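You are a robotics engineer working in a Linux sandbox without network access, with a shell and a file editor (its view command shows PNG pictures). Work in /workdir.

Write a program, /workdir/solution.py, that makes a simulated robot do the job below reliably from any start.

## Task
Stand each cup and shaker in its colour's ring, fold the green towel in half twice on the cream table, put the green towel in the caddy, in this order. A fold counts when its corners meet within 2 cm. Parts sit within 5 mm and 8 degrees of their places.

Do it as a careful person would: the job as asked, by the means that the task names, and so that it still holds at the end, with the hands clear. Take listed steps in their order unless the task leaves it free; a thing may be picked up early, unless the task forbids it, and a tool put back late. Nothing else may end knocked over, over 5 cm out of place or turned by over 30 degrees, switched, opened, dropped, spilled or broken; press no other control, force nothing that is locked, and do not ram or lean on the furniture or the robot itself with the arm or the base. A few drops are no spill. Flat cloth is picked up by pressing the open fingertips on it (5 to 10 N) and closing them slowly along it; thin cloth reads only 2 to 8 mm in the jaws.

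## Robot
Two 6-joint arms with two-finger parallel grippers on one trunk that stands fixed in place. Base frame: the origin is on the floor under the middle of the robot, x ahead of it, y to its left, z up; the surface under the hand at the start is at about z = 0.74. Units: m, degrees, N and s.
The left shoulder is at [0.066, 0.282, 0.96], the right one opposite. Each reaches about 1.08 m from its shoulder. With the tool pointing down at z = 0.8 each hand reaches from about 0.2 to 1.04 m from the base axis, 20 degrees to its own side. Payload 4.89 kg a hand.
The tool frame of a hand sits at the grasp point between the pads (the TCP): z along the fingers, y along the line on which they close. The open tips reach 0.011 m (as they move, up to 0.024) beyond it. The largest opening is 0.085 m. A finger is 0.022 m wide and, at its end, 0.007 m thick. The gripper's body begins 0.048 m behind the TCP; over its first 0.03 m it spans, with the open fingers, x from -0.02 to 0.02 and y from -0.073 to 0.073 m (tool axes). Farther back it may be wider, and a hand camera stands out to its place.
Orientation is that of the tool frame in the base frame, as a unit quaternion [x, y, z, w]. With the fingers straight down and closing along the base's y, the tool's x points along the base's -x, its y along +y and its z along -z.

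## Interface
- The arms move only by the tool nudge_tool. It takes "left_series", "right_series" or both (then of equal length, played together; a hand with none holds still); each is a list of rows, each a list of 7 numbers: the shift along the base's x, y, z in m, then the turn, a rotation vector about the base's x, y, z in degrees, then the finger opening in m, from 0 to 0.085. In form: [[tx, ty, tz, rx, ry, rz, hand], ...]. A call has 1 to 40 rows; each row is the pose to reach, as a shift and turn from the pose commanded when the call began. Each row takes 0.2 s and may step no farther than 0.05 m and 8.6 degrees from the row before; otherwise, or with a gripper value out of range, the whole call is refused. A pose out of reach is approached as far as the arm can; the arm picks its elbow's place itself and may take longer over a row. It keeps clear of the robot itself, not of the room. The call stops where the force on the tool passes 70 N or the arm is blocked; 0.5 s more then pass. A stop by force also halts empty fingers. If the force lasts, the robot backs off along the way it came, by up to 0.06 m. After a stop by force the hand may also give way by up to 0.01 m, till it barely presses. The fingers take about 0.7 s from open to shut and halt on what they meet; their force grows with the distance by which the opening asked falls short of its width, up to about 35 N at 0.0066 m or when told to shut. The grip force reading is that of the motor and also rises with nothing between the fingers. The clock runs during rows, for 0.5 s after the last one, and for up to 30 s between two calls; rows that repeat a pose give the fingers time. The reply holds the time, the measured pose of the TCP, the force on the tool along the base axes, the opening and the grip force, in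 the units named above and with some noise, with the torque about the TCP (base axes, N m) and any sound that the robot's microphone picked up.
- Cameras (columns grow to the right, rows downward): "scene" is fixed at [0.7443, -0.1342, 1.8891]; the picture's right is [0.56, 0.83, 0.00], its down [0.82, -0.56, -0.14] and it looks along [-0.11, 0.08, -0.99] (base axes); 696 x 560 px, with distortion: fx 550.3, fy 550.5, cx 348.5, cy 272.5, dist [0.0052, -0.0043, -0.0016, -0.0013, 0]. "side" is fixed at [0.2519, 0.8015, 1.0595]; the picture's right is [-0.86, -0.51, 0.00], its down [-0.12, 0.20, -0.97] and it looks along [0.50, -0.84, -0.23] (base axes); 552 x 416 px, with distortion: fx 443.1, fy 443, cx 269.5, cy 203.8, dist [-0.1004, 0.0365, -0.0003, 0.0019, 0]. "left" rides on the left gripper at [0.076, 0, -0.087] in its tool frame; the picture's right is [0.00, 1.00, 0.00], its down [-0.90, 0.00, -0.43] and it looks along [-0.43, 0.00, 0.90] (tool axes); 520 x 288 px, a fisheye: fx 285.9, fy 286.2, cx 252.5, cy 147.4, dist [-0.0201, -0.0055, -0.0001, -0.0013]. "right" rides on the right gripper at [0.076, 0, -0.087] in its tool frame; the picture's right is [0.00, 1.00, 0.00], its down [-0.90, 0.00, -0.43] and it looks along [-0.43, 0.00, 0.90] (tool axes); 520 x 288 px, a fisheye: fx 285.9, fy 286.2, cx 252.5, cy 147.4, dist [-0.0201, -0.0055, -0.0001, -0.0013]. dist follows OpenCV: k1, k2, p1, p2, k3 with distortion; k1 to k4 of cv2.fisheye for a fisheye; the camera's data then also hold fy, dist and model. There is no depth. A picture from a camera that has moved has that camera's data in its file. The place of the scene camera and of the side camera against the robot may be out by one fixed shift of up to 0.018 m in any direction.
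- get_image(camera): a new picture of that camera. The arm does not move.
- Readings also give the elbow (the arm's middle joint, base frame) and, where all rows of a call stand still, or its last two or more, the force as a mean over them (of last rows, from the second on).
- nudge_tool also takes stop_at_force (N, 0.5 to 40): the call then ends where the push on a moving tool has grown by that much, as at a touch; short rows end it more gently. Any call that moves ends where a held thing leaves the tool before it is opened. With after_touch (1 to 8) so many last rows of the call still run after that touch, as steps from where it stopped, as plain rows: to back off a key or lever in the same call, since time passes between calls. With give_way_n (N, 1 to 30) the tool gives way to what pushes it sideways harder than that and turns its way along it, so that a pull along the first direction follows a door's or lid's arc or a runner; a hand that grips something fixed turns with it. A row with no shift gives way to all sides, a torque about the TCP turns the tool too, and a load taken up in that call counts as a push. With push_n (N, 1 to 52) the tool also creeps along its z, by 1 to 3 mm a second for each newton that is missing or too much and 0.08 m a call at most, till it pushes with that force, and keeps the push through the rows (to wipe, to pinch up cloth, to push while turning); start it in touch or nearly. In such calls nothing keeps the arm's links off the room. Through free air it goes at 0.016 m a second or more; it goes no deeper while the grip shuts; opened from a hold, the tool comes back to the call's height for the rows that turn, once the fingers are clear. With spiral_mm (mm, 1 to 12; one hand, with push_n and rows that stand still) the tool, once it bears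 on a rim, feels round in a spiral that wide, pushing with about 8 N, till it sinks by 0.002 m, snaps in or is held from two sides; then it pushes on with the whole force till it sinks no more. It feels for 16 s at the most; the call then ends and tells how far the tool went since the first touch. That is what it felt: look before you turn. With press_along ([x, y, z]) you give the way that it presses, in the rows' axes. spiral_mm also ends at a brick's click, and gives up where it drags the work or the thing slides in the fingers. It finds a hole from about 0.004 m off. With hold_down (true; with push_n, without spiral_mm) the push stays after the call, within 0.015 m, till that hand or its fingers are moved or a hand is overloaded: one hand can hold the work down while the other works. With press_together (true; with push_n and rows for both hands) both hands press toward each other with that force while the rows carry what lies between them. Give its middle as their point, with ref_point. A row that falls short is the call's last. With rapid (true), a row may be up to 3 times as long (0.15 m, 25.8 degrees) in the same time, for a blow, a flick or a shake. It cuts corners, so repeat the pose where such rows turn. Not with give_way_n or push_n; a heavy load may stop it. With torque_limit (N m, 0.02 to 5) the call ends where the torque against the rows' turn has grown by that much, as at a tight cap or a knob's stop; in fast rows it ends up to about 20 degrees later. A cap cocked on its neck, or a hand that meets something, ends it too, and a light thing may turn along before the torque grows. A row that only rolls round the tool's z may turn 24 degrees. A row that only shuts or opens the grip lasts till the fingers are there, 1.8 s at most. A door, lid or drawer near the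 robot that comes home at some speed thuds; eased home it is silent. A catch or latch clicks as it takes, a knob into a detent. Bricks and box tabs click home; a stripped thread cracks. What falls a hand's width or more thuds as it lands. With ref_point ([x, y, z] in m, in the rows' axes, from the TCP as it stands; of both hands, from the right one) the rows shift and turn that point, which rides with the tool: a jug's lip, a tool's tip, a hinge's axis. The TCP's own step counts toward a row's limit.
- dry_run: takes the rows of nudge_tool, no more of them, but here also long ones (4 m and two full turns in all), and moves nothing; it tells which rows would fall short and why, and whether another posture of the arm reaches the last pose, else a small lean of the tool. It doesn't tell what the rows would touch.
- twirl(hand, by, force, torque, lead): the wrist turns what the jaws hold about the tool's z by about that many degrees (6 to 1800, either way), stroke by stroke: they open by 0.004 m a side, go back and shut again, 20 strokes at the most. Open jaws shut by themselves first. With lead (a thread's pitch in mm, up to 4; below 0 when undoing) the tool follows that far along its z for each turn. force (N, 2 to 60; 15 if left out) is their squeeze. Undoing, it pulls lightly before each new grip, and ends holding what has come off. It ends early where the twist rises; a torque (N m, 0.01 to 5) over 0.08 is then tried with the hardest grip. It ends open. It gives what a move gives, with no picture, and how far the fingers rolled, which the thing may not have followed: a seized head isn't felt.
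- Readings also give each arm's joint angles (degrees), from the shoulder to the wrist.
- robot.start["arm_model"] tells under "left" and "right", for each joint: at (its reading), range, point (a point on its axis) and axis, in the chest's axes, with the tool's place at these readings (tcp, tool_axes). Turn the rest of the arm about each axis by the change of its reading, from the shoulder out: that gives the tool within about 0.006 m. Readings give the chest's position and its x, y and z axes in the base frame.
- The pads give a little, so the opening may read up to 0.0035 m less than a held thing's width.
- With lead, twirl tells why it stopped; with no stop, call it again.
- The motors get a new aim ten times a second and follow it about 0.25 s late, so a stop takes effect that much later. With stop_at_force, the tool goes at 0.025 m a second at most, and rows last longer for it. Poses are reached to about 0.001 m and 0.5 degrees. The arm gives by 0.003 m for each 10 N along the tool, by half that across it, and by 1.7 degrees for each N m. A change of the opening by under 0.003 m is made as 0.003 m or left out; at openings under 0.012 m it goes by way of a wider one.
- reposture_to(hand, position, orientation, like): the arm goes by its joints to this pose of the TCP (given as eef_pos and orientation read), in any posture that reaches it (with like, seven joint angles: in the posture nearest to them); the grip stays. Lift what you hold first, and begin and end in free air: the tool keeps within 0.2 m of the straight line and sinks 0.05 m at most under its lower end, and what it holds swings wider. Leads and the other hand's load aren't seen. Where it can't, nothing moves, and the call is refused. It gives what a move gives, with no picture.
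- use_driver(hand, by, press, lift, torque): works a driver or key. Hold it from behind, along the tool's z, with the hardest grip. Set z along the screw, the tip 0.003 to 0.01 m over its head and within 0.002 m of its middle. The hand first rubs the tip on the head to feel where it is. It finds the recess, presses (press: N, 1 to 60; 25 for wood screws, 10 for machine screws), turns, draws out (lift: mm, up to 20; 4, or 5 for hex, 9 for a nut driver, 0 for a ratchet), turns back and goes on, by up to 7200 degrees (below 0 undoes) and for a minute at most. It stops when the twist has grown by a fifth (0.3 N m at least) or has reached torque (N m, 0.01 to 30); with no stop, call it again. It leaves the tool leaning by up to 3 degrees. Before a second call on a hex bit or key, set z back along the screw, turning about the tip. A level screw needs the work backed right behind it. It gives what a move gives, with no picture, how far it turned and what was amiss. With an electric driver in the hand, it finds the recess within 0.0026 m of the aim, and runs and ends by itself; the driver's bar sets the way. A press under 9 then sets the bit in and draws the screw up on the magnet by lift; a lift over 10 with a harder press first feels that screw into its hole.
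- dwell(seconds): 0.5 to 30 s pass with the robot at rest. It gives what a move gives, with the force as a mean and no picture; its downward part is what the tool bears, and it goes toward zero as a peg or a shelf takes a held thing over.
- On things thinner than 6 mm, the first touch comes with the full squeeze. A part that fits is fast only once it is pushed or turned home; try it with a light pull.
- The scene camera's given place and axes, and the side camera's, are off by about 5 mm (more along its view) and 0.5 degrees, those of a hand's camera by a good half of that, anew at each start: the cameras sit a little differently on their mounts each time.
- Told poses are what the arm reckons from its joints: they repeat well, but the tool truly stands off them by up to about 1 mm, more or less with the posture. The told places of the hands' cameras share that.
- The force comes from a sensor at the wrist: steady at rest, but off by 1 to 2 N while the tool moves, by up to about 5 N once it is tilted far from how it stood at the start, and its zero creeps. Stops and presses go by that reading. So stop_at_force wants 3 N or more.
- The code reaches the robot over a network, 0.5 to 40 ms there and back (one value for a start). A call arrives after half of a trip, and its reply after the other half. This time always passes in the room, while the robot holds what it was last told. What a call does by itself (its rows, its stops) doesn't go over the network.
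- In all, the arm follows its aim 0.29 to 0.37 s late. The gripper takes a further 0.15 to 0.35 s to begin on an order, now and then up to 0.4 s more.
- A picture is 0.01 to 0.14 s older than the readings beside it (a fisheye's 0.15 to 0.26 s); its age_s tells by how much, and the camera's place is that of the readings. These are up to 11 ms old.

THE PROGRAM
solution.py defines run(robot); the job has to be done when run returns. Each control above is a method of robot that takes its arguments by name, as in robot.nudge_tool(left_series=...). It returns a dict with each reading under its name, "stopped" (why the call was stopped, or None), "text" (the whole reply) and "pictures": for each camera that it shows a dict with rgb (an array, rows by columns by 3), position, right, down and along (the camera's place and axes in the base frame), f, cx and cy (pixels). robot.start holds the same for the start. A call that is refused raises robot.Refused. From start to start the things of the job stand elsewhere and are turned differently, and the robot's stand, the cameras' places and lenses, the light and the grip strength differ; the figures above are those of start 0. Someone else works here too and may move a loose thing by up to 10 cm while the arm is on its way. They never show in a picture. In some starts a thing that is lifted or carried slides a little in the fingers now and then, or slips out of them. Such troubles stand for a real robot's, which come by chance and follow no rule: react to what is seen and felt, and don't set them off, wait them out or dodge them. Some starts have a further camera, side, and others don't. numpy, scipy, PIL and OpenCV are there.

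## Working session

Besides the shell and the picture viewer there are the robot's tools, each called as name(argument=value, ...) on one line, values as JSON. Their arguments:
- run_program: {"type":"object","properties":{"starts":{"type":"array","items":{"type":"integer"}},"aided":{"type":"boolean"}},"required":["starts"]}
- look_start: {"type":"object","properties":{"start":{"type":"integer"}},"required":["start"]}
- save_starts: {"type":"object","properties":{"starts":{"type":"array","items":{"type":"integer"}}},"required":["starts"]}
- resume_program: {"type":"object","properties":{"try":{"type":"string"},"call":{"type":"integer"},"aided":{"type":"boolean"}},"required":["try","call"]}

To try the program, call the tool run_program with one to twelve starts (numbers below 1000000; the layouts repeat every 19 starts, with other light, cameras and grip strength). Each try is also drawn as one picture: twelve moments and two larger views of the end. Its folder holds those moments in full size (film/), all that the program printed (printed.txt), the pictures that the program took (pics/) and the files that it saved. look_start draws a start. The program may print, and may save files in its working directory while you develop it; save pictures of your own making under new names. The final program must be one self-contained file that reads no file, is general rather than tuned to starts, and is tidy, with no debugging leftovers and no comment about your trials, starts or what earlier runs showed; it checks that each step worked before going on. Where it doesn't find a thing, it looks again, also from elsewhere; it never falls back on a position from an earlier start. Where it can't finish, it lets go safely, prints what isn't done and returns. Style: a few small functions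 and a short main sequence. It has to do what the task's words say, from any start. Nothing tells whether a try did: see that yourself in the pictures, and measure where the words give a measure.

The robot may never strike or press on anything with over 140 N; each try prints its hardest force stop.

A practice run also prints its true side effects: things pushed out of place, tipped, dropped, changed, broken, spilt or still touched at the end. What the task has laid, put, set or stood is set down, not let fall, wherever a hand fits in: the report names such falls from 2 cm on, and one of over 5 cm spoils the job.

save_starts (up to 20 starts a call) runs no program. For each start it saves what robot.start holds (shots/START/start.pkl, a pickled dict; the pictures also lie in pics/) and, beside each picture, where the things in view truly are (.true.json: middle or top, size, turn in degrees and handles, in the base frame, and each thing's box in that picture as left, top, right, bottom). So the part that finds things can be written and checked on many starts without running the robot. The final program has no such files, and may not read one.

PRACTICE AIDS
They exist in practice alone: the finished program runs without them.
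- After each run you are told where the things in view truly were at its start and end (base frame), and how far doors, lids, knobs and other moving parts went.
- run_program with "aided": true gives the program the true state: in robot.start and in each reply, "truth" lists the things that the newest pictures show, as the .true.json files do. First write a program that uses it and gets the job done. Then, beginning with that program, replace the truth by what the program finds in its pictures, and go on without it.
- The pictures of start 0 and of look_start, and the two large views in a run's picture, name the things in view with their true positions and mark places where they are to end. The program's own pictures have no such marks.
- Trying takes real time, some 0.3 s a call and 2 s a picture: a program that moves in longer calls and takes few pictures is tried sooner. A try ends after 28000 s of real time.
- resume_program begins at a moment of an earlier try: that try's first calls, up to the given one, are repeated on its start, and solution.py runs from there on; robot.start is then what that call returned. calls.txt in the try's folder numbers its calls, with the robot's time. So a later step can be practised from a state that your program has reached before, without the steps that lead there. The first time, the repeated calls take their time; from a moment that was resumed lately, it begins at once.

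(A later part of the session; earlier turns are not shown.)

```bash
cd /workdir; cat sm.sh; ./sm.sh 037
```

```text
#!/bin/bash
# summary of towel stages
r=$1; shift
for d in ${@:-$(ls -d runs/${r}_start* | sed 's/.*start//')}; do echo "--- $d"; grep -E '^(NOTE span|STATE|RATCHET|NOTE edge .* (T|unroll) |NOTE edge 90|PRINT Try|AGAIN|TOWEL|ENOUGH|IRON)' runs/${r}_start$d/log.txt | sed 's/NOTE //; s/, / /g' | cut -c1-200; done
--- 177
AGAIN pinch_a_tip 52 {'r': 2.0} t 81
AGAIN take_tail 52 {'l': 2.6} t 423
span 0.4739 [403 55 262 502] [272 518 421 60]
span 0.255 [406 55 274 493] [465 295 55 435]
STATE 0 True gaps [1 7 18 1] w [7 2] len [-71 -66] true [331 339 294 335 441 476] z [1 0 5 2]
STATE 1 T area 0.99 [8 5 2 1] [8 -6 6 -9] true [9 10 336 336 342 330] z [0 1 9 1]
RATCHET 53 inset [8 4] {'l': 2.3 'r': 5.3} [19 19 18 19]
RATCHET 18 inset [8 4] {'l': 2.3} [20 19 18 19]
RATCHET 21 inset [16 12] {'l': 2.6} [20 31 17 23]
RATCHET 53 inset [8 4] {'l': 10.9} [34 40 31 36]
STATE 2 T area 1.07 [29 8 10 3] [6 4 3 21] true [27 15 28 19 39 4] z [8 0 11 3]
PRINT Trying again: the towel's corners do not meet
AGAIN pinch_a_tip 40 {'r': 3.3} t 1939
AGAIN take_tail 40 {'l': 3.3} t 2245
span 0.356 [235 163 364 350] [320 329 43 54]
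AGAIN take_tail 40 {'r': 1.7} t 2527
span 0.3378 [242 159 331 346] [312 293 162 53]
AGAIN take_tail 40 {'l': 0.0} t 2733
AGAIN take_tail 50 {'l': 4.3} t 2778
span 0.4452 [359 42 265 435] [299 448 388 56]
ENOUGH
--- 178
AGAIN pinch_a_tip 52 {'l': 1.9} t 103
AGAIN take_tail 52 {'r': 1.9} t 300
span 0.4729 [254 512 388 61] [429 59 281 512]
span 0.2287 [250 483 400 64] [58 431 452 278]
STATE 0 True gaps [4 7 11 9] w [0 -5] len [-83 -42] true [372 350 329 261 438 490] z [2 2 1 0]
STATE 1 T area 1.02 [5 5 2 1] [7 2 1 2] true [6 9 332 337 341 329] z [5 0 0 1]
RATCHET 53 inset [10 8] {'l': 6.5 'r': 3.0} [19 18 18 19]
STATE 2 T area 1.04 [6 6 7 5] [2 7 2 8] true [9 9 8 4 7 12] z [6 2 1 0]
TOWEL folded [9 9 8 4 7 12] t 1358
PRINT Trying again: forced
AGAIN pinch_a_tip 34 {'l': 1.1} t 1444
PRINT Trying again: the towel slipped
AGAIN pinch_a_tip 52 {'l': 3.0} t 1656
AGAIN take_tail 52 {'r': 2.7} t 1870
span 0.4724 [47 418 529 293] [512 261 74 369]
span 0.2677 [48 425 523 283] [295 516 431 56]
STATE 0 True gaps [7 5 5 2] w [1 1] len [-53 -55] true [363 368 323 330 498 482] z [0 4 1 0]
STATE 1 T area 1.01 [6 6 3 4] [8 0 5 0] true [5 9 327 332 337 323] z [0 1 0 2]
RATCHET 53 inset [10 12] {'l': 5.7 'r': 1.5} [28 16 28 13]
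STATE 2 T area 1.01 [6 5 10 6] [1 -1 -9 13] true [18 13 10 7 21 13] z [1 0 2 5]
TOWEL folded [18 13 10 7 21 13] t 2778
PRINT Trying again: forced
AGAIN pinch_a_tip 34 {'l': 2.3} t 2841
AGAIN take_tail 52 {'r': 4.2} t 2999
span 0.4737 [284 510 418 42] [377 53 264 472]
ENOUGH
--- 179
AGAIN pinch_a_tip 52 {'l': 2.6} t 115
AGAIN take_tail 52 {'r': 1.7} t 275
PRINT Trying again: the towel slipped
AGAIN take_tail 52 {'r': 2.0} t 432
span 0.4741 [251 513 377 58] [435 56 288 505]
PRINT Trying again: simulated
AGAIN take_tail 52 {'l': 2.6} t 855
span 0.4733 [495 287 33 311] [59 380 506 313]
span 0.2917 [297 518 434 52] [59 430 538 307]
STATE 0 False gaps [18 6 4 3] w [4 4] len [-44 -55] true [376 353 310 327 501 467] z [0 2 4 0]
STATE 0 False gaps [5 15 5 16] w [9 2] len [-61 -73] true [323 356 313 319 484 441] z [4 0 1 1]
STATE 0 False gaps [16 4 1 1] w [6 5] len [-47 -51] true [377 356 316 332 505 473] z [0 2 5 0]
STATE 0 True gaps [5 4 6 1] w [9 5] len [-60 -73] true [369 359 313 335 505 469] z [3 0 1 1]
STATE 1 T area 1.01 [6 9 2 2] [17 -2 4 -6] true [9 51 305 335 343 297] z [0 0 0 1]
RATCHET 53 inset [10 -7] {'l': 2.6 'r': 2.6} [16 19 15 17]
RATCHET 18 inset [10 -7] {'l': 2.3} [14 21 14 16]
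RATCHET 21 inset [18 1] {'l': 2.6} [20 21 18 15]
RATCHET 53 inset [10 -7] {'l': 5.3} [30 40 29 29]
STATE 2 T area 1.02 [19 4 16 5] [-10 0 -4 26] true [26 29 42 10 33 24] z [0 1 3 4]
PRINT Trying again: the towel's corners do not meet
AGAIN pinch_a_tip 40 {'l': 1.7} t 2747
AGAIN take_tail 52 {'r': 2.6} t 2886
span 0.4746 [427 47 295 498] [223 436 402 49]
ENOUGH
--- 180
AGAIN pinch_a_tip 52 {'l': 2.4} t 84
AGAIN take_tail 52 {'r': 3.2} t 281
span 0.4721 [280 499 419 15] [200 28 274 485]
span 0.2868 [504 311 54 434] [382 36 302 514]
STATE 0 True gaps [5 2 1 1] w [0 -4] len [-59 -63] true [373 373 335 332 496 505] z [6 0 0 2]
STATE 1 T area 0.98 [10 10 2 4] [3 -6 5 -4] true [4 3 337 334 335 335] z [0 0 2 0]
RATCHET 53 inset [11 9] {'l': 6.4 'r': 4.3} [15 18 15 18]
STATE 2 T area 1.00 [6 7 3 7] [-9 2 -2 6] true [8 18 4 14 21 6] z [3 2 0 0]
TOWEL folded [8 18 4 14 21 6] t 1247
PRINT Trying again: forced
AGAIN pinch_a_tip 34 {'l': 0.0} t 1325
AGAIN pinch_a_tip 44 {'l': 4.8} t 1380
AGAIN take_tail 34 {'r': 0.4} t 1777
AGAIN take_tail 44 {'r': 2.4} t 1863
span 0.269 [49 42 290 58] [292 282 69 272]
AGAIN take_tail 52 {'l': 3.6} t 2136
span 0.4402 [43 325 460 255] [482 286 71 354]
AGAIN take_tail 34 {'r': 2.4} t 2381
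span 0.4746 [43 402 504 249] [516 282 31 428]
span 0.2792 [41 440 513 284] [316 499 398 78]
STATE 0 False gaps [1 12 1 1] w [-3 -2] len [-56 -56] true [368 366 322 331 502 481] z [2 2 8 0]
ENOUGH
--- 181
AGAIN pinch_a_tip 52 {'l': 2.0} t 99
AGAIN take_tail 52 {'r': 2.0} t 265
span 0.4741 [278 517 407 60] [409 57 283 503]
span 0.2827 [298 536 445 61] [54 432 532 302]
STATE 0 False gaps [13 4 1 3] w [1 1] len [-52 -52] true [375 361 322 335 500 486] z [0 2 2 17]
STATE 0 True gaps [3 4 8 16] w [5 1] len [-65 -69] true [349 349 321 338 489 471] z [5 0 0 18]
STATE 1 T area 0.98 [4 4 2 2] [6 -6 3 -6] true [9 8 332 337 339 330] z [0 4 1 0]
RATCHET 53 inset [12 7] {'l': 6.4 'r': 4.4} [17 18 18 17]
STATE 2 T area 1.04 [10 5 21 7] [2 3 8 12] true [11 13 38 38 46 32] z [4 7 0 0]
TOWEL folded [11 13 38 38 46 32] t 1400
PRINT Trying again: forced
AGAIN pinch_a_tip 40 {'l': 1.6} t 1529
AGAIN take_tail 52 {'r': 3.2} t 1748
span 0.4736 [445 11 282 507] [257 469 389 47]
span 0.3029 [487 12 327 545] [538 299 62 431]
STATE 0 True gaps [3 2 2 3] w [1 1] len [-58 -58] true [373 374 334 337 502 502] z [2 3 8 2]
STATE 1 T area 0.97 [8 5 0 1] [9 -10 -3 -10] true [13 15 337 337 330 344] z [0 6 13 0]
RATCHET 53 inset [9 12] {'l': 6.4 'r': 4.4} [26 20 27 16]
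STATE 2 T area 0.99 [6 6 5 7] [-16 7 -8 10] true [13 16 5 17 16 14] z [2 0 16 3]
TOWEL folded [13 16 5 17 16 14] t 2669
PRINT Trying again: forced
AGAIN pinch_a_tip 40 {'l': 2.0} t 2755
AGAIN take_tail 52 {'r': 6.0} t 2942
span 0.4736 [536 338 56 430] [74 244 497 218]
ENOUGH
--- 182
AGAIN pinch_a_tip 52 {'l': 2.2} t 121
AGAIN take_tail 52 {'r': 1.9} t 272
span 0.4736 [252 494 391 40] [438 67 279 508]
span 0.2872 [299 538 444 50] [55 432 533 314]
STATE 0 True gaps [3 4 2 3] w [0 3] len [-52 -51] true [370 374 333 336 498 502] z [0 2 2 0]
STATE 1 T area 1.01 [4 7 2 3] [2 -3 5 6] true [4 4 335 337 334 339] z [1 0 0 2]
RATCHET 53 inset [12 10] {'l': 4.8 'r': 3.7} [17 21 16 19]
STATE 2 T area 1.02 [3 4 5 6] [-3 3 1 4] true [5 9 8 4 4 12] z [4 2 1 0]
TOWEL folded [5 9 8 4 4 12] t 1184
PRINT Trying again: forced
AGAIN pinch_a_tip 34 {'l': 2.2} t 1262
AGAIN take_tail 52 {'r': 2.2} t 1453
span 0.4727 [41 390 513 304] [494 278 44 358]
span 0.303 [43 452 557 314] [313 527 434 49]
STATE 0 False gaps [7 9 6 16] w [0 2] len [-53 -54] true [363 350 321 332 494 473] z [8 2 2 15]
STATE 0 True gaps [4 3 0 9] w [4 4] len [-69 -67] true [376 348 322 337 509 468] z [3 0 0 15]
STATE 1 T area 1.00 [10 2 4 1] [7 -3 4 -3] true [11 22 325 333 342 317] z [0 0 15 10]
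RATCHET 53 inset [12 2] {'l': 4.8 'r': 4.1} [21 29 21 25]
STATE 2 T area 1.01 [16 5 3 5] [-5 3 -5 12] true [31 10 13 28 11 36] z [0 1 10 11]
PRINT Trying again: the towel's corners do not meet
AGAIN pinch_a_tip 34 {'l': 1.9} t 2643
AGAIN take_tail 52 {'r': 2.2} t 2823
span 0.4736 [532 324 58 424] [67 204 500 123]
ENOUGH
--- 183
AGAIN pinch_a_tip 52 {'l': 2.4} t 113
AGAIN take_tail 52 {'r': 2.9} t 307
span 0.4742 [272 506 374 53] [412 58 292 518]
PRINT Trying again: simulated
AGAIN take_tail 52 {'l': 2.4} t 728
span 0.4736 [494 283 41 176] [58 396 513 312]
span 0.2789 [528 289 40 431] [434 56 314 527]
STATE 0 False gaps [4 14 6 1] w [0 -1] len [-61 -88] true [341 365 328 321 490 468] z [0 23 0 2]
STATE 0 True gaps [2 6 4 3] w [7 0] len [-61 -75] true [332 374 335 326 505 459] z [1 22 1 0]
STATE 1 T area 1.02 [5 5 5 5] [3 2 6 4] true [6 5 334 336 339 331] z [8 4 0 2]
RATCHET 53 inset [7 10] {'l': 2.4 'r': 4.3} [18 16 16 14]
RATCHET 18 inset [7 10] {'l': 2.4} [18 16 11 12]
RATCHET 21 inset [15 18] {'l': 2.9} [19 19 9 11]
RATCHET 53 inset [7 10] {'l': 4.3} [36 36 22 25]
STATE 2 T area 1.07 [10 7 8 6] [-5 6 4 24] true [25 38 16 13 27 40] z [9 12 1 0]
PRINT Trying again: the towel's corners do not meet
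AGAIN pinch_a_tip 40 {'l': 1.6} t 2545
AGAIN take_tail 52 {'r': 2.4} t 2718
span 0.4736 [44 426 488 334] [485 246 14 303]
ENOUGH
--- 184
AGAIN pinch_a_tip 52 {'r': 2.0} t 99
AGAIN take_tail 52 {'l': 2.9} t 308
span 0.4736 [413 51 278 498] [277 518 408 25]
span 0.276 [449 52 285 535] [533 309 41 433]
STATE 0 True gaps [2 7 0 2] w [1 1] len [-62 -62] true [371 371 336 328 494 502] z [1 0 0 2]
STATE 1 T area 0.97 [3 5 3 1] [2 -5 1 -8] true [2 8 338 330 331 336] z [0 2 4 2]
RATCHET 53 inset [11 13] {'l': 3.6 'r': 4.3} [29 18 26 18]
STATE 2 T area 1.02 [9 10 1 2] [6 6 -16 12] true [7 20 5 13 17 10] z [2 0 7 4]
TOWEL folded [7 20 5 13 17 10] t 1257
PRINT Trying again: forced
AGAIN pinch_a_tip 34 {'r': 2.0} t 1342
AGAIN take_tail 52 {'l': 3.2} t 1624
span 0.4739 [46 269 490 282] [520 337 52 417]
span 0.2764 [44 372 517 292] [307 445 433 57]
STATE 0 False gaps [4 12 1 15] w [4 2] len [-54 -51] true [374 354 323 328 498 478] z [2 2 2 14]
STATE 0 True gaps [2 6 6 9] w [3 4] len [-51 -69] true [376 364 314 334 504 479] z [5 0 0 15]
STATE 1 T area 0.99 [4 2 3 1] [4 -5 5 -7] true [3 2 336 335 338 334] z [3 4 8 6]
RATCHET 53 inset [12 12] {'l': 6.5 'r': 4.3} [18 18 19 18]
STATE 2 T area 1.04 [9 13 3 4] [9 7 -12 13] true [19 16 13 12 13 25] z [1 0 8 11]
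TOWEL folded [19 16 13 12 13 25] t 2744
PRINT Trying again: forced
AGAIN pinch_a_tip 34 {'r': 0.0} t 2812
AGAIN pinch_a_tip 44 {'r': 2.9} t 2869
ENOUGH
--- 185
AGAIN pinch_a_tip 52 {'l': 2.3} t 88
AGAIN take_tail 52 {'r': 2.0} t 242
span 0.4729 [259 510 381 73] [424 61 287 465]
span 0.2425 [269 494 401 77] [62 432 483 268]
STATE 0 True gaps [7 2 3 2] w [4 0] len [-58 -74] true [335 374 329 334 499 470] z [6 2 2 0]
STATE 1 T area 1.00 [3 7 2 1] [0 0 4 -1] true [10 6 332 337 335 334] z [8 0 0 0]
RATCHET 53 inset [12 7] {'l': 6.1 'r': 4.1} [18 18 18 18]
STATE 2 T area 1.02 [4 6 4 6] [0 6 0 5] true [11 13 16 2 13 13] z [12 2 0 0]
TOWEL folded [11 13 16 2 13 13] t 1111
PRINT Trying again: forced
AGAIN pinch_a_tip 40 {'l': 2.3} t 1205
AGAIN take_tail 52 {'r': 2.9} t 1517
span 0.4745 [39 420 519 295] [485 264 48 286]
span 0.3025 [39 322 464 299] [303 61 291 362]
PRINT Trying again: the towel lies in a heap
AGAIN pinch_a_tip 52 {'l': 2.3} t 2146
AGAIN take_tail 52 {'r': 2.3} t 2483
span 0.4728 [40 407 521 254] [446 271 53 420]
span 0.26 [429 46 301 490] [510 271 53 412]
ENOUGH
--- 186
AGAIN pinch_a_tip 52 {'r': 2.0} t 86
AGAIN take_tail 52 {'l': 2.4} t 279
span 0.4736 [417 58 285 482] [267 511 402 66]
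span 0.2858 [437 59 300 528] [534 311 55 432]
STATE 0 True gaps [5 4 1 2] w [3 3] len [-55 -59] true [375 371 335 333 499 503] z [2 0 8 2]
STATE 1 T area 0.99 [2 8 2 4] [3 -3 5 -3] true [2 10 338 332 333 337] z [0 2 9 0]
RATCHET 53 inset [11 11] {'l': 2.8 'r': 5.2} [23 17 18 17]
RATCHET 18 inset [11 11] {'l': 2.8} [30 22 18 18]
RATCHET 21 inset [19 19] {'l': 2.8} [30 29 18 21]
RATCHET 53 inset [11 11] {'l': 5.2} [48 57 33 40]
STATE 2 T area 1.06 [24 1 3 5] [-3 4 -10 29] true [31 31 25 27 10 55] z [0 0 9 0]
PRINT Trying again: the towel's corners do not meet
AGAIN pinch_a_tip 34 {'r': 4.4} t 1911
AGAIN take_tail 34 {'l': 2.4} t 2194
span 0.3351 [300 132 333 352] [283 337 57 48]
AGAIN take_tail 52 {'r': 2.4} t 2424
span 0.4255 [317 116 327 464] [284 374 221 41]
AGAIN take_tail 34 {'l': 1.2} t 2643
span 0.4731 [424 29 290 512] [261 487 405 41]
span 0.2971 [467 32 303 551] [532 316 26 429]
ENOUGH
--- 187
AGAIN pinch_a_tip 52 {'l': 2.0} t 106
AGAIN take_tail 52 {'r': 1.5} t 304
span 0.4744 [286 502 406 22] [226 65 283 485]
PRINT Trying again: simulated
AGAIN take_tail 52 {'l': 2.4} t 928
span 0.4745 [495 290 47 203] [56 375 519 319]
span 0.2865 [527 299 48 418] [434 56 319 514]
STATE 0 True gaps [6 2 3 6] w [3 3] len [-84 -63] true [344 351 328 333 479 480] z [2 1 0 2]
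STATE 1 T area 0.99 [4 10 2 6] [4 -3 4 -4] true [13 5 332 330 337 325] z [0 9 1 0]
RATCHET 53 inset [10 8] {'l': 2.4 'r': 2.4} [15 17 16 15]
RATCHET 18 inset [10 8] {'l': 2.7} [15 18 14 11]
RATCHET 21 inset [18 16] {'l': 2.7} [16 22 14 10]
RATCHET 53 inset [10 8] {'l': 4.4} [32 38 28 21]
STATE 2 T area 1.00 [16 6 4 6] [-8 1 -17 23] true [24 24 9 10 31 19] z [3 6 0 4]
PRINT Trying again: the towel's corners do not meet
AGAIN pinch_a_tip 40 {'l': 1.5} t 2450
AGAIN take_tail 52 {'r': 2.4} t 2678
span 0.4736 [378 36 282 500] [290 476 386 30]
span 0.3022 [442 40 326 539] [524 280 60 426]
ENOUGH
--- 188
AGAIN pinch_a_tip 52 {'l': 2.8} t 117
AGAIN take_tail 52 {'r': 3.2} t 296
span 0.4741 [254 505 380 28] [431 37 287 499]
span 0.287 [298 539 452 36] [53 431 535 307]
STATE 0 True gaps [2 7 1 2] w [5 5] len [-50 -51] true [371 375 332 336 497 504] z [0 2 2 0]
STATE 1 T area 1.02 [2 8 1 6] [3 6 3 4] true [7 2 333 338 333 338] z [2 0 0 2]
RATCHET 53 inset [10 12] {'l': 4.4 'r': 4.0} [20 18 20 18]
STATE 2 T area 1.02 [2 3 7 5] [0 6 0 1] true [5 5 6 2 4 8] z [5 3 2 0]
TOWEL folded [5 5 6 2 4 8] t 1189
PRINT Trying again: forced
AGAIN pinch_a_tip 34 {'l': 0.0} t 1259
AGAIN pinch_a_tip 44 {'l': 8.4} t 1300
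AGAIN take_tail 34 {'r': 3.2} t 1732
span 0.2721 [42 44 38 280] [293 290 275 101]
AGAIN take_tail 52 {'l': 2.4} t 2196
span 0.3977 [345 88 280 410] [267 461 329 103]
AGAIN take_tail 34 {'r': 2.0} t 2445
span 0.4724 [364 86 279 506] [299 526 408 40]
span 0.2853 [51 414 517 304] [299 504 467 36]
STATE 0 True gaps [8 1 3 1] w [4 0] len [-62 -58] true [363 372 330 333 494 496] z [3 3 1 0]
ENOUGH
```

```bash
cd /workdir; diff src/towel_v9.py src/towel.py; for r in 031 032 033 034 035; do echo "=== $r"; ./sm.sh $r 2>/dev/null | grep -E '^(---|RATCHET|STATE 2|NIP)' | cut -c1-150; done
```

```text
8a9,10
> TOP_LAYER_OPENING = 0.036
> TWO_LAYERS = 0.0033
51c53
<     return edge_pinch(tip - 0.035 * across(inward), inward, 0.046, 0.004)
---
>     return edge_pinch(tip - 0.035 * across(inward), inward, TOP_LAYER_OPENING, 0.009)
67,69c69,71
< def press(room, pinches):
<     """Lowers the open fingertips until each hand presses on the cloth."""
<     room.move({h: [p.pose(0.025)] for h, p in pinches.items()}, hold=2)
---
> def press(room, pinches, height):
>     """Lowers the open fingertips from that height until each hand presses on the cloth."""
>     room.move({h: [p.pose(height)] for h, p in pinches.items()}, hold=2)
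79c81
< def nip(room, pinches):
---
> def nip(room, pinches, height=0.025):
81c83
<     press(room, pinches)
---
>     press(room, pinches, height)
83c85
<     ends = np.append(np.linspace(widest, 0.013, 5)[1:], 0)
---
>     ends = np.append(np.linspace(widest, 0.013, int(np.clip(widest / 0.009, 1, 5)))[1:], 0)
103a106,114
> def take_both_layers(room, hand):
>     """Pinches the held pleat again at its foot for as long as the jaws tell of only one layer."""
>     grip = room.pinches[hand]
>     for opening, further in ((0.018, 0.0), (0.021, 0.008), (grip.opening, 0.0)):
>         if room.width(hand) < TWO_LAYERS:
>             room.go(hand, raised(room.at[hand], -0.007))
>             nip(room, {hand: replace(grip, xy=grip.xy + further * heading(grip.inward), opening=opening)}, 0.009)
> 
> 
138c149
<             raise Mishap("the towel slipped")
---
>             raise Slip("the towel slipped")
252,253c263,264
< def take_tail(room, hand):
<     """Trails the towel from this hand and pinches its far tip with the other; a short tail is trailed lower."""
---
> def take_tail(room, hand, doubled):
>     """Trails the towel from this hand and pinches its far tip with the other: only the top layer, if it hangs doubled."""
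263c274,275
<     pinch(room, {OTHER[hand]: corner_pinch(outline, tip).suited(OTHER[hand], 90 * SIDE[hand])})
---
>     grip = corner_pinch(outline, tip).suited(OTHER[hand], 90 * SIDE[hand])
>     pinch(room, {OTHER[hand]: replace(grip, opening=TOP_LAYER_OPENING) if doubled or tail < 0.27 else grip})
269,270c281,282
<     for _ in range(4):
<         take_tail(room, hand)
---
>     for turn in range(5):
>         take_tail(room, hand, turn > 1)
342c354,355
<     pinch_a_tip(room, find_towel(room))
---
>     if not holding(room):
>         pinch_a_tip(room, find_towel(room))
377,378c390
< FOLD_GAPS = (0.016, 0.0115)
< FOLD_EXCESS = (0.016, 0.012)
---
> PATIENCE = 1000
396a409,410
>     if folds:
>         take_both_layers(room, "left")
406,407c420,421
< def check_fold(outline, folds, leeway):
<     """The layers lie on each other if their common outline is the rectangle that so many folds make."""
---
> def check_fold(outline, folds):
>     """The layers lie on each other if their outline is the rectangle that so many folds make, above all where the corners gather."""
409c423,425
<     if max(gaps.max() - FOLD_GAPS[folds - 1], errors.max() - FOLD_EXCESS[folds - 1], -errors.min() - 0.016) > leeway:
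---
>     near, far = (max(outline.corners(), key=lambda corner: corner @ heading(way)) for way in (135, 45))
>     staggered = folds == 2 and (outline.gaps(near) > 0.0115 or norm(far - near) > SHORT / 2 + 0.014)
>     if staggered or gaps.max() > 0.022 or abs(errors).max() > 0.018:
448c464,465
<     for attempt in range(6):
---
>     begun = room.reply["t"]
>     while room.reply["t"] < begun + PATIENCE:
453c470
<                 check_fold(outline, folds + 1, 0.0005 * attempt)
---
>                 check_fold(outline, folds + 1)
461c478,479
<             let_go_of_towel(room)
---
>             if room.folded or not isinstance(mishap, Slip):
>                 let_go_of_towel(room)
=== 031
--- 140
RATCHET 30 left inset [13 13] off [0 0] first [3.9 5.1] [18 19 18 18] second [4.3 5.1] [18 21 18 19]
STATE 2 T area 1.03 [5 4 5 7] [-2 6 -2 11] true [7 14 14 4 7 17] z [6 2 1 0]
RATCHET 44 left inset [6 9] off [-6 2] first [2.7 3.9] [19 22 21 20] second [3.9 3.9] [24 39 26 36]
--- 141
RATCHET 44 left inset [11 8] off [-3 0] first [4.8 3.7] [18 18 18 18] second [6.1 3.7] [20 39 22 36]
STATE 2 T area 1.05 [12 1 4 4] [8 3 0 11] true [7 20 23 7 6 27] z [5 0 0 0]
--- 142
RATCHET 30 left+right inset [6 8] off [0 -1] first [2.4 5.6] [19 21 18 18] second [3.6 5.2] [25 34 18 35]
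STATE 2 T area 1.03 [14 6 9 6] [-1 10 -7 12] true [17 9 10 20 11 26] z [0 0 8 3]
--- 143
RATCHET 44 left+right inset [11 7] off [1 -3] first [2.8 3.7] [19 19 18 18] second [3.1 5.3] [35 36 33 36]
STATE 2 T area 1.08 [21 4 13 1] [12 3 -3 23] true [28 20 14 14 34 15] z [0 0 8 1]
--- 144
RATCHET 30 left inset [6 11] off [3 1] first [3.2 3.6] [18 20 18 20] second [9.7 3.6] [28 32 26 32]
STATE 2 T area 1.08 [17 2 4 4] [0 4 3 24] true [28 14 20 30 11 42] z [11 1 1 0]
--- 145
--- 146
RATCHET 30 left+right inset [8 10] off [-1 -1] first [2.7 3.6] [17 21 16 21] second [4.4 2.4] [22 36 16 37]
STATE 2 T area 1.02 [15 8 15 8] [0 6 -10 14] true [10 15 21 16 10 29] z [1 0 5 1]
--- 147
RATCHET 44 left+right inset [13 9] off [1 1] first [4.7 3.9] [18 17 18 17] second [4.3 4.7] [37 33 36 34]
STATE 2 T area 1.04 [6 6 9 6] [1 8 4 8] true [10 5 9 3 10 8] z [6 4 2 0]
--- 148
RATCHET 30 left inset [8 10] off [3 1] first [4.3 4.1] [20 18 19 18] second [4.8 4.1] [38 32 36 33]
STATE 2 T area 1.00 [10 4 8 5] [0 2 -7 7] true [11 5 11 8 14 5] z [1 0 7 3]
--- 149
RATCHET 44 left inset [5 4] off [-3 10] first [3.2 2.3] [26 20 25 18] second [4.3 2.3] [38 37 38 34]
--- 150
RATCHET 30 left+right inset [11 10] off [-4 0] first [4.8 4.8] [18 20 18 18] second [4.0 4.4] [33 26 33 25]
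STATE 2 T area 1.04 [17 8 4 4] [9 7 -6 9] true [25 5 22 1 25 6] z [4 4 3 1]
RATCHET 44 left+right inset [6 4] off [-8 1] first [2.3 3.2] [17 21 17 19] second [4.4 4.0] [35 40 35 35]
--- 151
RATCHET 44 left+right inset [8 9] off [-5 4] first [2.4 2.0] [16 21 8 8] second [4.1 2.7] [32 38 13 16]
STATE 2 T area 1.09 [30 3 21 7] [-4 8 4 40] true [21 55 4 36 56 20] z [5 0 0 6]
=== 032
--- 152
RATCHET 70 inset [9 9] off [0 2] first [4.0 4.4] [33 35 25 35]
STATE 2 T area 1.06 [13 4 1 9] [-9 -3 0 36] true [40 5 14 36 11 39] z [11 0 2 0]
RATCHET 78 inset [7 11] off [0 1] first [5.2 4.0] [36 35 37 34]
STATE 2 T area 1.04 [5 1 3 6] [2 3 2 9] true [10 9 10 6 16 4] z [1 4 5 7]
--- 153
--- 154
RATCHET 70 inset [10 4] off [3 -11] first [4.5 6.4] [37 31 33 19]
STATE 2 T area 1.04 [17 1 6 10] [-6 -22 4 48] true [18 49 19 42 47 8] z [18 0 3 0]
RATCHET 78 inset [12 9] off [-7 5] first [4.5 3.5] [29 38 25 25]
--- 155
--- 156
RATCHET 70 inset [12 9] off [-2 0] first [4.3 4.3] [33 36 34 37]
STATE 2 T area 0.97 [6 4 1 5] [-3 -9 -6 6] true [10 9 4 7 6 11] z [3 0 5 4]
STATE 2 check_stowed area 0.94 [7 10 1 3] [-5 -14 -19 8] true [9 13 9 13 14 15] z [9 6 13 9]
--- 157
RATCHET 78 inset [16 18] off [2 2] first [4.4 6.3] [30 30 21 32]
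STATE 2 T area 1.06 [22 1 7 6] [-12 -12 3 46] true [47 6 7 44 5 49] z [4 0 3 1]
--- 158
RATCHET 70 inset [1 9] off [-12 2] first [10.0 4.4] [27 21 24 21]
STATE 2 T area 1.29 [10 94 20 22] [26 45 3 92] true [201 122 88 43 182 130] z [3 26 0 0]
--- 159
RATCHET 78 inset [6 8] off [0 1] first [4.3 4.7] [23 35 21 36]
STATE 2 T area 1.10 [29 4 6 5] [22 -5 1 32] true [21 8 32 44 28 45] z [7 0 1 0]
--- 160
RATCHET 70 inset [9 13] off [-3 -1] first [7.5 6.0] [28 34 27 34]
STATE 2 T area 0.97 [16 6 4 4] [-7 -5 0 9] true [25 9 6 19 11 23] z [6 1 1 0]
--- 161
RATCHET 78 inset [9 10] off [-1 -5] first [4.3 4.8] [34 16 30 10]
STATE 2 T area 1.03 [26 2 6 8] [11 -14 -12 35] true [5 27 23 49 49 24] z [4 2 0 0]
RATCHET 70 inset [4 8] off [-5 3] first [10.8 4.0] [29 23 27 21]
STATE 2 T area 1.20 [34 72 7 14] [2 57 12 41] true [164 66 72 40 128 96] z [2 11 2 0]
--- 162
RATCHET 70 inset [10 12] off [-5 -4] first [4.0 4.7] [29 37 24 38]
STATE 2 T area 1.02 [12 7 1 13] [-2 -9 2 22] true [22 12 5 12 13 23] z [5 2 1 0]
--- 163
RATCHET 78 inset [11 10] off [0 2] first [5.2 6.5] [35 36 35 34]
STATE 2 T area 1.07 [6 17 1 1] [15 21 -5 -1] true [6 9 22 21 25 17] z [3 1 2 0]
=== 033
--- 163
=== 034
--- 160
=== 035
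--- 164
RATCHET 44 inset [12 10] off [-1 4] [2.4 4.4] [17 16 8 7] > 18 [2.4 4.4] [18 18 6 6] > 21 [3.2 4.4] [19 18 5 5] > 54 [4.0 4.4] [39 34 23 20]
STATE 2 T area 1.05 [16 17 12 6] [2 4 1 23] true [30 31 6 10 35 27] z [4 8 0 0]
--- 165
RATCHET 51 inset [11 14] off [-2 -3] [3.6 4.4] [24 19 23 18] > 54 [4.0 4.4] [35 56 31 39]
STATE 2 T area 1.03 [14 6 8 5] [-7 5 1 13] true [29 16 5 23 15 32] z [2 0 12 3]
--- 166
RATCHET 44 inset [5 13] off [5 0] [4.0 2.4] [18 19 17 18] > 18 [3.2 2.4] [17 21 17 21] > 21 [4.0 2.4] [15 22 16 23]
STATE 2 T area 1.01 [7 6 16 5] [4 4 -8 8] true [11 33 34 10 7 41] z [7 2 0 0]
--- 167
RATCHET 51 inset [7 11] off [-1 -2] [5.3 5.3] [18 20 17 20] > 54 [5.9 5.3] [36 39 36 40]
STATE 2 T area 0.99 [3 4 4 6] [-8 4 -6 7] true [12 10 2 16 10 14] z [2 0 12 3]
--- 168
RATCHET 44 inset [8 9] off [-4 1] [2.8 5.3] [15 20 15 20] > 18 [3.7 5.3] [13 22 13 23]
STATE 2 T area 1.03 [2 4 3 7] [0 7 0 3] true [10 4 9 3 9 7] z [6 3 2 0]
--- 169
RATCHET 51 inset [11 -6] off [-1 -18] [2.4 4.8] [18 21 18 22] > 54 [10.3 4.8] [16 37 16 39]
STATE 2 T area 1.26 [63 37 8 7] [33 37 -5 75] true [139 99 38 60 80 159] z [4 0 0 0]
--- 170
RATCHET 44 inset [3 11] off [13 -2] [2.3 4.4] [27 12 20 10] > 18 [2.3 4.4] [29 15 18 10] > 21 [2.1 4.4] [25 17 15 10] > 54 [6.7 4.4] [27 30 21 19]
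STATE 2 T area 1.01 [7 2 5 14] [-6 -3 -5 17] true [72 7 9 71 12 74] z [1 0 7 1]
--- 171
RATCHET 51 inset [9 11] off [-1 -1] [2.4 4.0] [16 20 15 18] > 54 [3.5 4.0] [34 41 31 36]
STATE 2 T area 1.05 [8 5 3 6] [-1 4 -2 16] true [11 26 16 7 18 20] z [10 3 0 0]
--- 172
RATCHET 44 inset [10 9] off [-2 1] [2.4 5.3] [17 18 8 8] > 18 [2.4 5.3] [18 18 8 8] > 21 [2.4 5.3] [18 18 7 8] > 54 [4.8 5.3] [32 38 19 23]
STATE 2 T area 1.08 [11 15 6 8] [-3 5 3 29] true [30 32 8 5 29 34] z [6 3 0 0]
--- 173
RATCHET 51 inset [11 11] off [-1 -2] [6.1 4.8] [16 18 17 19] > 54 [6.1 4.8] [36 38 36 39]
STATE 2 T area 1.04 [5 3 5 5] [3 5 1 7] true [8 11 14 3 10 13] z [10 3 1 0]
--- 175
RATCHET 51 inset [8 12] off [2 0] [3.2 2.9] [19 17 20 17] > 54 [4.3 2.9] [34 39 34 37]
STATE 2 T area 1.04 [16 3 20 6] [-14 8 1 23] true [24 22 14 18 8 38] z [2 0 6 1]
--- 176
RATCHET 44 inset [1 6] off [-6 1] [2.4 5.3] [14 18 9 9] > 18 [2.9 5.3] [13 19 5 7] > 21 [2.9 5.3] [13 19 4 7] > 54 [4.0 5.3] [28 35 18 21]
STATE 2 T area 1.08 [15 6 3 6] [10 1 -3 28] true [33 24 24 35 43 37] z [1 5 0 0]
```

```bash
cd /workdir; ls runs | sed 's/_start.*//' | uniq -c | tail -12; ls runs/036_start190 | head; cat src/exp19.py; head -30 runs/036_start190/calls.txt | cut -c1-250
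```

```text
     12 026
     12 027
     12 028
     12 029
     12 030
     12 031
     12 032
      1 033
      1 034
     12 035
     12 036
     12 037
calls.txt
film
film.png
pics
printed.txt
solution.py

CUT[0] = 1650
trace('unroll')
_flat = lies_flat
def lies_flat(outline, gap):
    r = _flat(outline, gap); near, far = outline.ends(); c = tc3(ROOM[0])
    log('STATE 0', bool(r), 'gaps', mm(outline.gaps(np.vstack([near, far]))), 'w', mm([norm(a - b) - SHORT for a, b in (near, near + LONG / 2 * unit(far - near))]), 'len', mm(norm(far - near) - LONG), 'true', apart(c), 'z', mm(c[:, 2] - 0.741)); return r
LAYERS = []; FOLDS = [None]; COUNT = [0]
_turn2 = turn_abreast
def turn_abreast(room, goal):
    _turn2(room, goal)
    if TAG[0].endswith('/fold') and FOLDS[0] == 0:
        c = tc3(room); LAYERS[:] = sorted(([0, 3], [1, 2]), key=lambda e: -c[e, :2].mean(0) @ heading(315))
_fold = fold
def fold(room, outline, folds):
    FOLDS[0] = folds
    try: return _fold(room, outline, folds)
    finally: FOLDS[0] = None
_pinch = pinch
def pinch(room, P):
    if FOLDS[0] != 1: return _pinch(room, P)
    A = START % 2 == 0
    if A: P = dict(P, left=replace(P['left'], opening=0.044))
    c0 = tc3(room)[:, :2]; n = heading(315); low, top = [sorted(e, key=lambda i: c0[i] @ across(n)) for e in LAYERS]
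    u = unit(c0[top[1]] - c0[top[0]]); n = -across(u)
    def state():
        room.pictures('scene', 'left'); c = tc3(room)[:, :2]
        return [round(1e3 * room.width(h), 1) for h in HANDS], np.ravel([mm((c[e] - c0[e]) @ u * (1, -1)) for e in (top, low)]).tolist()
    def again(w):
        room.go('left', raised(room.at['left'], -0.007)); nip(room, dict(left=replace(room.pinches['left'], opening=w)), 0.009); return ['>', mm(w), *state()]
    _pinch(room, P); out = list(state())
    if A:
        out += again(0.018)
        if room.width('left') < 0.0033: out += again(0.021)
        if room.width('left') < 0.0033: out += again(0.054)
    else: out += again(0.054)
    p = P['left'].xy
    log('RATCHET', mm(P['left'].opening), 'inset', mm([(p - c0[e].mean(0)) @ n for e in (top, low)]), 'off', mm([(p - c0[e].mean(0)) @ u for e in (top, low)]), *out)
def put_towel_away(room):
    tag('T')
    for attempt in range(3):
        try:
            outline = lay_out(room)
            for folds in (0, 1):
                outline = fold(room, outline, folds)
                check_fold(outline, folds + 1, 0.1)
            return
        except Mishap as e: print('Trying again:', e); let_go_of_towel(room)
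1 2.7 s nudge_tool
2 3.7 s dwell
3 3.8 s get_image
4 7.7 s nudge_tool
5 8.8 s dwell
6 8.8 s get_image
7 12.3 s nudge_tool
8 13.3 s dwell
9 13.3 s get_image
10 18.3 s nudge_tool
11 19.3 s dwell
12 19.3 s get_image
13 23.9 s nudge_tool
14 24.9 s dwell
15 24.9 s get_image
16 29.5 s nudge_tool
17 30.5 s dwell
18 30.6 s get_image
19 58.2 s nudge_tool
20 62.9 s nudge_tool
21 64.0 s dwell
22 64.0 s get_image
23 65.1 s nudge_tool
24 67.9 s nudge_tool
25 70.1 s nudge_tool
26 75.9 s nudge_tool
27 77.0 s nudge_tool
28 78.1 s dwell
29 78.1 s get_image
30 79.6 s nudge_tool
```

```bash
cd /workdir; for r in 026 027 028 029 030; do echo "=== $r"; grep -h FOLD_OPENINGS runs/${r}_start*/solution.py | head -1; cut -d' ' -f1-2 runs/${r}_start*/log.txt | sort | uniq -c | sort -rn | head -12 | tr '\n' ';'; echo; done; grep -n -B12 -A3 'STATE 2' runs/030_start*/log.txt | head -80 | cut -c1-220
```

```text
=== 026
     69 == T;     42 RES stage;     36 RES 0;     27 STATE 0;     27 => lay_flat;     24 NOTE span;     21 NOTE laid;     21 NOTE hang;     21 NOTE aim;     21 => lay_doubled;     18 RES 1;     15 => turn_over;
=== 027
FOLD_OPENINGS = [0.048, 0.048]
     26 NOTE span;     26 => lay_flat;     26 == T/lift_by_middle;     25 RES tent;     25 => lift_by_middle;     19 NOTE laid;     19 NOTE hang;     19 == T/lay_doubled/checked;     19 == T/lay_doubled;     16 STATE 0;     16 NOTE tail;     15 STATE 1;
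=== 028
FOLD_OPENINGS = (0.048, 0.051)
    285 == P/move_piece/look_closely;    279 => look_closely;    158 == P/locate_pieces;    146 == P/move_piece;    140 => take;    140 => look_in_hand;    140 == P/move_piece/take;    123 => lay_flat;     96 == P/move_piece/insert/set_down;     96 == P/move_piece/insert/look_in_hand;     96 == P/move_piece/insert/bring;     96 == P/move_piece/insert;
=== 029
FOLD_OPENINGS = (0.048, 0.051)
     55 NOTE edge;     34 NOTE span;     34 == T/turn_over/pinch;     34 == T/turn_over/lay_flat;     34 == T/turn_over;     26 STATE 0;     25 == T/take_diagonal/take_tail/trail;     24 => trail;     23 NOTE laid;     23 NOTE hang;     23 == T/fold/pinch;     23 == T/fold;
=== 030
FOLD_OPENINGS = (0.048, 0.051)
    120 RES {'k':;     38 NOTE edge;     32 == T;     30 NOTE span;     24 == T/turn_over;     23 == T/turn_over/pinch;     23 == T/turn_over/lay_flat;     22 STATE 0;     18 == T/take_diagonal/take_tail;     17 == T/take_diagonal/take_tail/pinch;     15 == T/take_diagonal;     15 == T/pinch_a_tip/pinch;
```

```bash
cd /workdir; f=$(ls runs/029_start*/log.txt | head -1); grep -n -A14 'T/fold/pinch' $f | cut -c1-240 | head -60; f=$(ls runs/028_start*/log.txt | head -1); grep -n -A8 'fold/pinch' $f | cut -c1-240 | head -40; grep -h RES runs/030_start*/log.txt | head -5 | cut -c1-300; ls runs/036_start190/pics | tail -8; cat runs/036_start190/pics/$(ls runs/036_start190/pics | grep json | tail -1)
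```

```text
183:== T/fold/pinch  {left: , right: } 
184-#146 nudge t=332.5 real=1016   | l [0.6218, -0.0086, 0.9009] F[-0.4, 0.2, 0.2] w0.0484 | r [0.6229, -0.3154, 0.9017] F[0.1, -0.8, 0.4] w0.0484
185-#147 nudge t=334.2 real=1018   | l [0.6223, -0.009, 0.7869] F[0.0, 0.4, 0.6] w0.0484 | r [0.6222, -0.3158, 0.786] F[0.6, -1.0, 0.5] w0.0484
186-#148 nudge t=335.9 real=1021 {'stop_at_force': 5}  | l [0.6222, -0.0092, 0.7629] F[0.2, -0.5, 1.9] w0.0484 | r [0.6231, -0.3154, 0.7623] F[-0.5, -0.4, 2.4] w0.0484
187-#149 nudge t=336.8 real=1024   | l [0.6223, -0.0093, 0.7627] F[-0.3, 0.0, 6.4] w0.0484 | r [0.6229, -0.3155, 0.762] F[0.7, -0.2, 7.0] w0.0484
188-#150 nudge t=345.1 real=1054   | l [0.623, -0.0095, 0.7655] F[1.4, 0.4, 6.0] w0.0024 | r [0.623, -0.3153, 0.7649] F[0.9, -2.0, 6.2] w0.0024
189-#151 nudge t=346.0 real=1059   | l [0.6223, -0.0091, 0.7769] F[0.0, -0.3, 0.1] w0.0024 | r [0.6224, -0.3154, 0.7771] F[0.1, -0.8, 0.2] w0.0024
190-#152 nudge t=347.3 real=1065   | l [0.6226, -0.0093, 0.8956] F[0.1, 0.0, -0.1] w0.0024 | r [0.6221, -0.3154, 0.8957] F[-0.3, -0.8, -0.4] w0.0024
191-#153 nudge t=350.5 real=1081   | l [0.5149, 0.1001, 1.0157] F[0.8, -0.5, -0.5] w0.0024 | r [0.2989, -0.1164, 1.0158] F[1.4, -0.5, -1.6] w0.0024
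192-#154 dwell t=351.5 real=1083 {'seconds': 0.5}  | l [0.515, 0.1001, 1.0157] F[0.6, -0.4, -0.7] w0.0024 | r [0.299, -0.1163, 1.0159] F[1.2, -0.5, -1.9] w0.0024
193-#155 pic scene T/fold [[0.513, 0.123, 0.774], [0.495, 0.139, 0.783], [0.263, -0.102, 0.786], [0.29, -0.123, 0.778]] 0.1
194-NOTE hang [[-17, 168, -242], [-41, 166, -233], [-36, -168, -230], [-2, -164, -238]]
195-#156 dwell t=352.5 real=1088 {'seconds': 0.5}  | l [0.515, 0.1001, 1.0157] F[0.5, -0.7, -0.4] w0.0024 | r [0.299, -0.1163, 1.0159] F[1.2, -0.4, -1.7] w0.0024
196-#157 nudge t=357.1 real=1110   | l [0.7404, -0.1255, 0.7764] F[0.5, 0.5, 0.9] w0.0024 | r [0.5246, -0.3415, 0.7746] F[0.5, 0.1, -0.7] w0.0024
197-#158 dwell t=358.1 real=1115 {'seconds': 0.5}  | l [0.7407, -0.1255, 0.7761] F[0.4, 0.7, 1.0] w0.0024 | r [0.5244, -0.3417, 0.7748] F[1.2, 0.3, -0.8] w0.0024
--
210:== T/fold/pinch  {left: , right: } 
211-#168 nudge t=368.5 real=1164   | l [0.4844, -0.073, 0.9009] F[0.1, 0.3, 0.3] w0.0512 | r [0.6233, -0.2278, 0.9011] F[-0.1, -1.0, 0.5] w0.0512
212-#169 nudge t=370.2 real=1166   | l [0.4846, -0.0742, 0.7858] F[-0.1, 0.3, 0.0] w0.0512 | r [0.6235, -0.2279, 0.7854] F[-0.2, -0.7, 0.9] w0.0512
213-#170 nudge t=372.2 real=1173 {'stop_at_force': 5} stopped in row 5 (left hand): the force on the tool changed by as much as was asked; the c | l [0.4848, -0.0742, 0.7637] F[-0.4, 0.7, 1.9] w0.0512 | r [0.6226, -0.2282, 0.7623] F[0.3, -0
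214-#171 nudge t=373.1 real=1177   | l [0.4848, -0.0742, 0.7634] F[-0.6, 1.2, 4.6] w0.0512 | r [0.6227, -0.2278, 0.7619] F[-0.5, -0.9, 5.3] w0.0517
215-#172 nudge t=374.0 real=1181   | l [0.4848, -0.0742, 0.7632] F[-1.2, 1.9, 7.1] w0.0512 | r [0.6227, -0.2278, 0.7618] F[-0.4, -0.7, 5.6] w0.0517
216-#173 nudge t=374.9 real=1185   | l [0.4848, -0.0742, 0.7632] F[-1.2, 1.7, 7.0] w0.0512 | r [0.6227, -0.2278, 0.7619] F[-1.3, -1.2, 8.0] w0.0517
217-#174 nudge t=378.3 real=1204   | l [0.485, -0.0743, 0.7669] F[1.3, 0.3, 6.4] w0.0043 | r [0.6235, -0.2276, 0.7653] F[0.6, -0.2, 6.5] w0.0041
218-#175 nudge t=379.2 real=1211   | l [0.4849, -0.0738, 0.7791] F[0.4, 0.4, -0.7] w0.0043 | r [0.6225, -0.2277, 0.7766] F[0.4, -0.7, -0.1] w0.0041
219-#176 nudge t=380.3 real=1222   | l [0.4847, -0.0739, 0.8252] F[1.3, 1.4, -0.7] w0.0043 | r [0.6224, -0.2279, 0.8263] F[-0.5, -0.5, -0.6] w0.0041
220-#177 nudge t=383.5 real=1242   | l [0.2983, -0.0577, 0.9453] F[1.0, -0.1, 1.5] w0.0041 | r [0.2988, -0.2639, 0.946] F[1.3, -0.8, -1.5] w0.0036
221-#178 dwell t=384.5 real=1246 {'seconds': 0.5}  | l [0.2983, -0.0577, 0.9452] F[1.3, -0.1, 1.2] w0.0041 | r [0.2989, -0.2639, 0.9458] F[1.5, -0.5, -1.1] w0.0036
222-#179 pic scene T/fold [[0.268, -0.048, 0.778], [0.272, -0.05, 0.78], [0.235, -0.054, 0.798], [0.26, -0.053, 0.783]] 0.08
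223-NOTE hang [[-31, 113, -168], [-27, 111, -166], [-64, 107, -148], [-39, 108, -163]]
224-#180 dwell t=385.6 real=1251 {'seconds': 0.5}  | l [0.2983, -0.0577, 0.9452] F[1.2, 0.0, 1.0] w0.0041 | r [0.2989, -0.2639, 0.9458] F[1.5, -0.8, -1.4] w0.0036
560:== T/fold/pinch  {left: , right: } 
561-#360 nudge t=730.8 real=1625   | l [0.6218, 0.1503, 0.9017] F[0.3, 0.5, 0.6] w0.0480 | r [0.6207, -0.1589, 0.9017] F[0.8, -0.8, 1.5] w0.0480
562-#361 nudge t=732.5 real=1627   | l [0.6218, 0.1501, 0.7861] F[0.3, 0.4, 0.6] w0.0480 | r [0.6218, -0.1588, 0.7858] F[1.2, 0.0, 1.6] w0.0480
563-#362 nudge t=734.4 real=1632 {'stop_at_force': 5} stopped in row 5 (left hand): the force on the tool changed by as much as was asked; the c | l [0.6228, 0.151, 0.7632] F[-0.2, -0.1, 1.2] w0.0480 | r [0.6219, -0.1587, 0.7628] F[0.5, -0.
564-#363 nudge t=735.2 real=1635   | l [0.623, 0.1509, 0.7629] F[-1.3, 0.8, 5.0] w0.0483 | r [0.6219, -0.1589, 0.7625] F[0.3, -0.5, 6.1] w0.0483
565-#364 nudge t=736.1 real=1638   | l [0.623, 0.1509, 0.7628] F[-1.3, 0.8, 6.9] w0.0483 | r [0.622, -0.1589, 0.7624] F[-0.3, -0.7, 8.4] w0.0483
566-#365 nudge t=743.6 real=1674   | l [0.6235, 0.1503, 0.7657] F[-0.4, 0.8, 7.1] w0.0024 | r [0.622, -0.1587, 0.7655] F[-0.5, -0.8, 8.7] w0.0029
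567-#366 nudge t=744.4 real=1679   | l [0.6225, 0.1503, 0.7775] F[-0.1, 0.6, 0.1] w0.0024 | r [0.6218, -0.1587, 0.7769] F[0.0, -0.2, 0.8] w0.0029
568-#367 nudge t=745.7 real=1686   | l [0.6227, 0.1507, 0.8957] F[-0.5, 0.3, -0.5] w0.0024 | r [0.6211, -0.1589, 0.8947] F[-0.5, 0.2, 1.4] w0.0029
--
588:== T/fold/pinch  {left: , right: } 
589-#383 nudge t=766.0 real=1763   | l [0.4871, 0.0703, 0.9006] F[0.3, 0.5, 0.5] w0.0512 | r [0.627, -0.0714, 0.9007] F[0.1, -0.8, 1.2] w0.0512
590-#384 nudge t=767.6 real=1765   | l [0.4867, 0.0698, 0.7861] F[0.0, 0.5, 0.8] w0.0512 | r [0.627, -0.0717, 0.7857] F[-0.7, 0.6, 1.2] w0.0512
591-#385 nudge t=769.5 real=1771 {'stop_at_force': 5} stopped in row 5 (left hand): the force on the tool changed by as much as was asked; the c | l [0.4872, 0.0699, 0.7638] F[-0.4, 0.6, 1.8] w0.0512 | r [0.6269, -0.0714, 0.7633] F[0.4, 0.6
592-#386 nudge t=770.4 real=1775   | l [0.4873, 0.0694, 0.763] F[-1.2, 1.1, 6.8] w0.0515 | r [0.627, -0.0713, 0.7628] F[-0.1, 0.3, 6.8] w0.0512
593-#387 nudge t=774.8 real=1796   | l [0.4874, 0.0697, 0.7669] F[1.0, 1.0, 5.0] w0.0045 | r [0.6275, -0.0712, 0.7656] F[-0.7, 1.9, 5.9] w0.0019
594-#388 nudge t=775.7 real=1800   | l [0.4872, 0.0702, 0.7791] F[0.6, -0.4, -0.1] w0.0045 | r [0.6271, -0.0712, 0.7786] F[-0.4, 1.1, 1.5] w0.0019
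595-#389 nudge t=776.5 real=1805   | l [0.487, 0.0701, 0.8258] F[0.9, -0.3, -0.3] w0.0045 | r [0.6271, -0.0718, 0.8254] F[-0.9, 0.9, 1.2] w0.0019
596-#390 nudge t=779.8 real=1825   | l [0.2982, 0.094, 0.9461] F[0.9, -1.1, 1.2] w0.0045 | r [0.2988, -0.1049, 0.9459] F[-0.4, 0.3, 2.7] w0.0019
RES {'k': 0, 'site': 0, 'inset': 9, 'w': 40, 'force': 5.0, 'steps': 10, 'stagger': -3, 'along': 1, 'length': [334, 337], 'M': [-0.007, 0.064], 'F': [4.7, 4.2], 't': 9.6, 'widths': [3.6, 3.6, 3.6, 4.4], 'd1': [[18, 18], [18, 18]], 'd2': [[25, 26], [25, 27]], 'left': [[4, 4], [4, 5]]}
RES {'k': 1, 'site': 39, 'inset': 9, 'w': 60, 'force': 5.0, 'steps': 10, 'stagger': -3, 'along': 1, 'length': [325, 328], 'M': [0.021, -0.042], 'F': [4.7, 5.4], 't': 10.8, 'widths': [11.2, 10.8, 10.8, 3.6], 'd1': [[18, 20], [17, 13]], 'd2': [[22, 27], [21, 17]], 'left': [[4, 3], [4, -7]]}
RES {'k': 2, 'site': -39, 'inset': 3, 'w': 46, 'force': 10.5, 'steps': 4, 'stagger': -2, 'along': 6, 'length': [319, 332], 'M': [0.035, 0.155], 'F': [10.3, 10.0], 't': 7.3, 'widths': [3.2, 3.2, 3.2, 0.0], 'd1': [[18, 23], [17, 23]], 'd2': [[21, 23], [21, 23]], 'left': [[-2, 13], [-2, 14]]}
RES {'k': 3, 'site': 78, 'inset': 3, 'w': 60, 'force': 5.0, 'steps': 10, 'stagger': -1, 'along': 5, 'length': [309, 321], 'M': [0.045, 0.06], 'F': [4.6, 5.1], 't': 10.0, 'widths': [6.4, 6.0, 6.0, 1.6], 'd1': [[13, 27], [12, 25]], 'd2': [[16, 38], [16, 35]], 'left': [[16, 5], [16, 3]]}
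RES {'k': 4, 'site': -78, 'inset': 9, 'w': 46, 'force': 5.0, 'steps': 10, 'stagger': 0, 'along': 6, 'length': [288, 302], 'M': [0.043, 0.065], 'F': [5.2, 6.2], 't': 10.5, 'widths': [6.8, 6.8, 6.8, 2.8], 'd1': [[10, -2], [11, -2]], 'd2': [[20, 0], [24, 0]], 'left': [[5, -1], [-5, -1]]}
410_right.json
410_right.png
413_right.json
413_right.png
416_right.json
416_right.png
419_right.json
419_right.png
{"position": [0.8094, -0.3335, 1.0523], "right": [1.0, 0.0015, -0.0015], "down": [0.002, -0.9042, 0.4272], "along": [-0.0007, -0.4272, -0.9042], "f": 285.9, "cx": 252.5, "cy": 147.4, "fy": 286.2, "dist": [-0.0201, -0.0055, -0.0001, -0.0013], "model": "fisheye", "age_s": 0.169}
```

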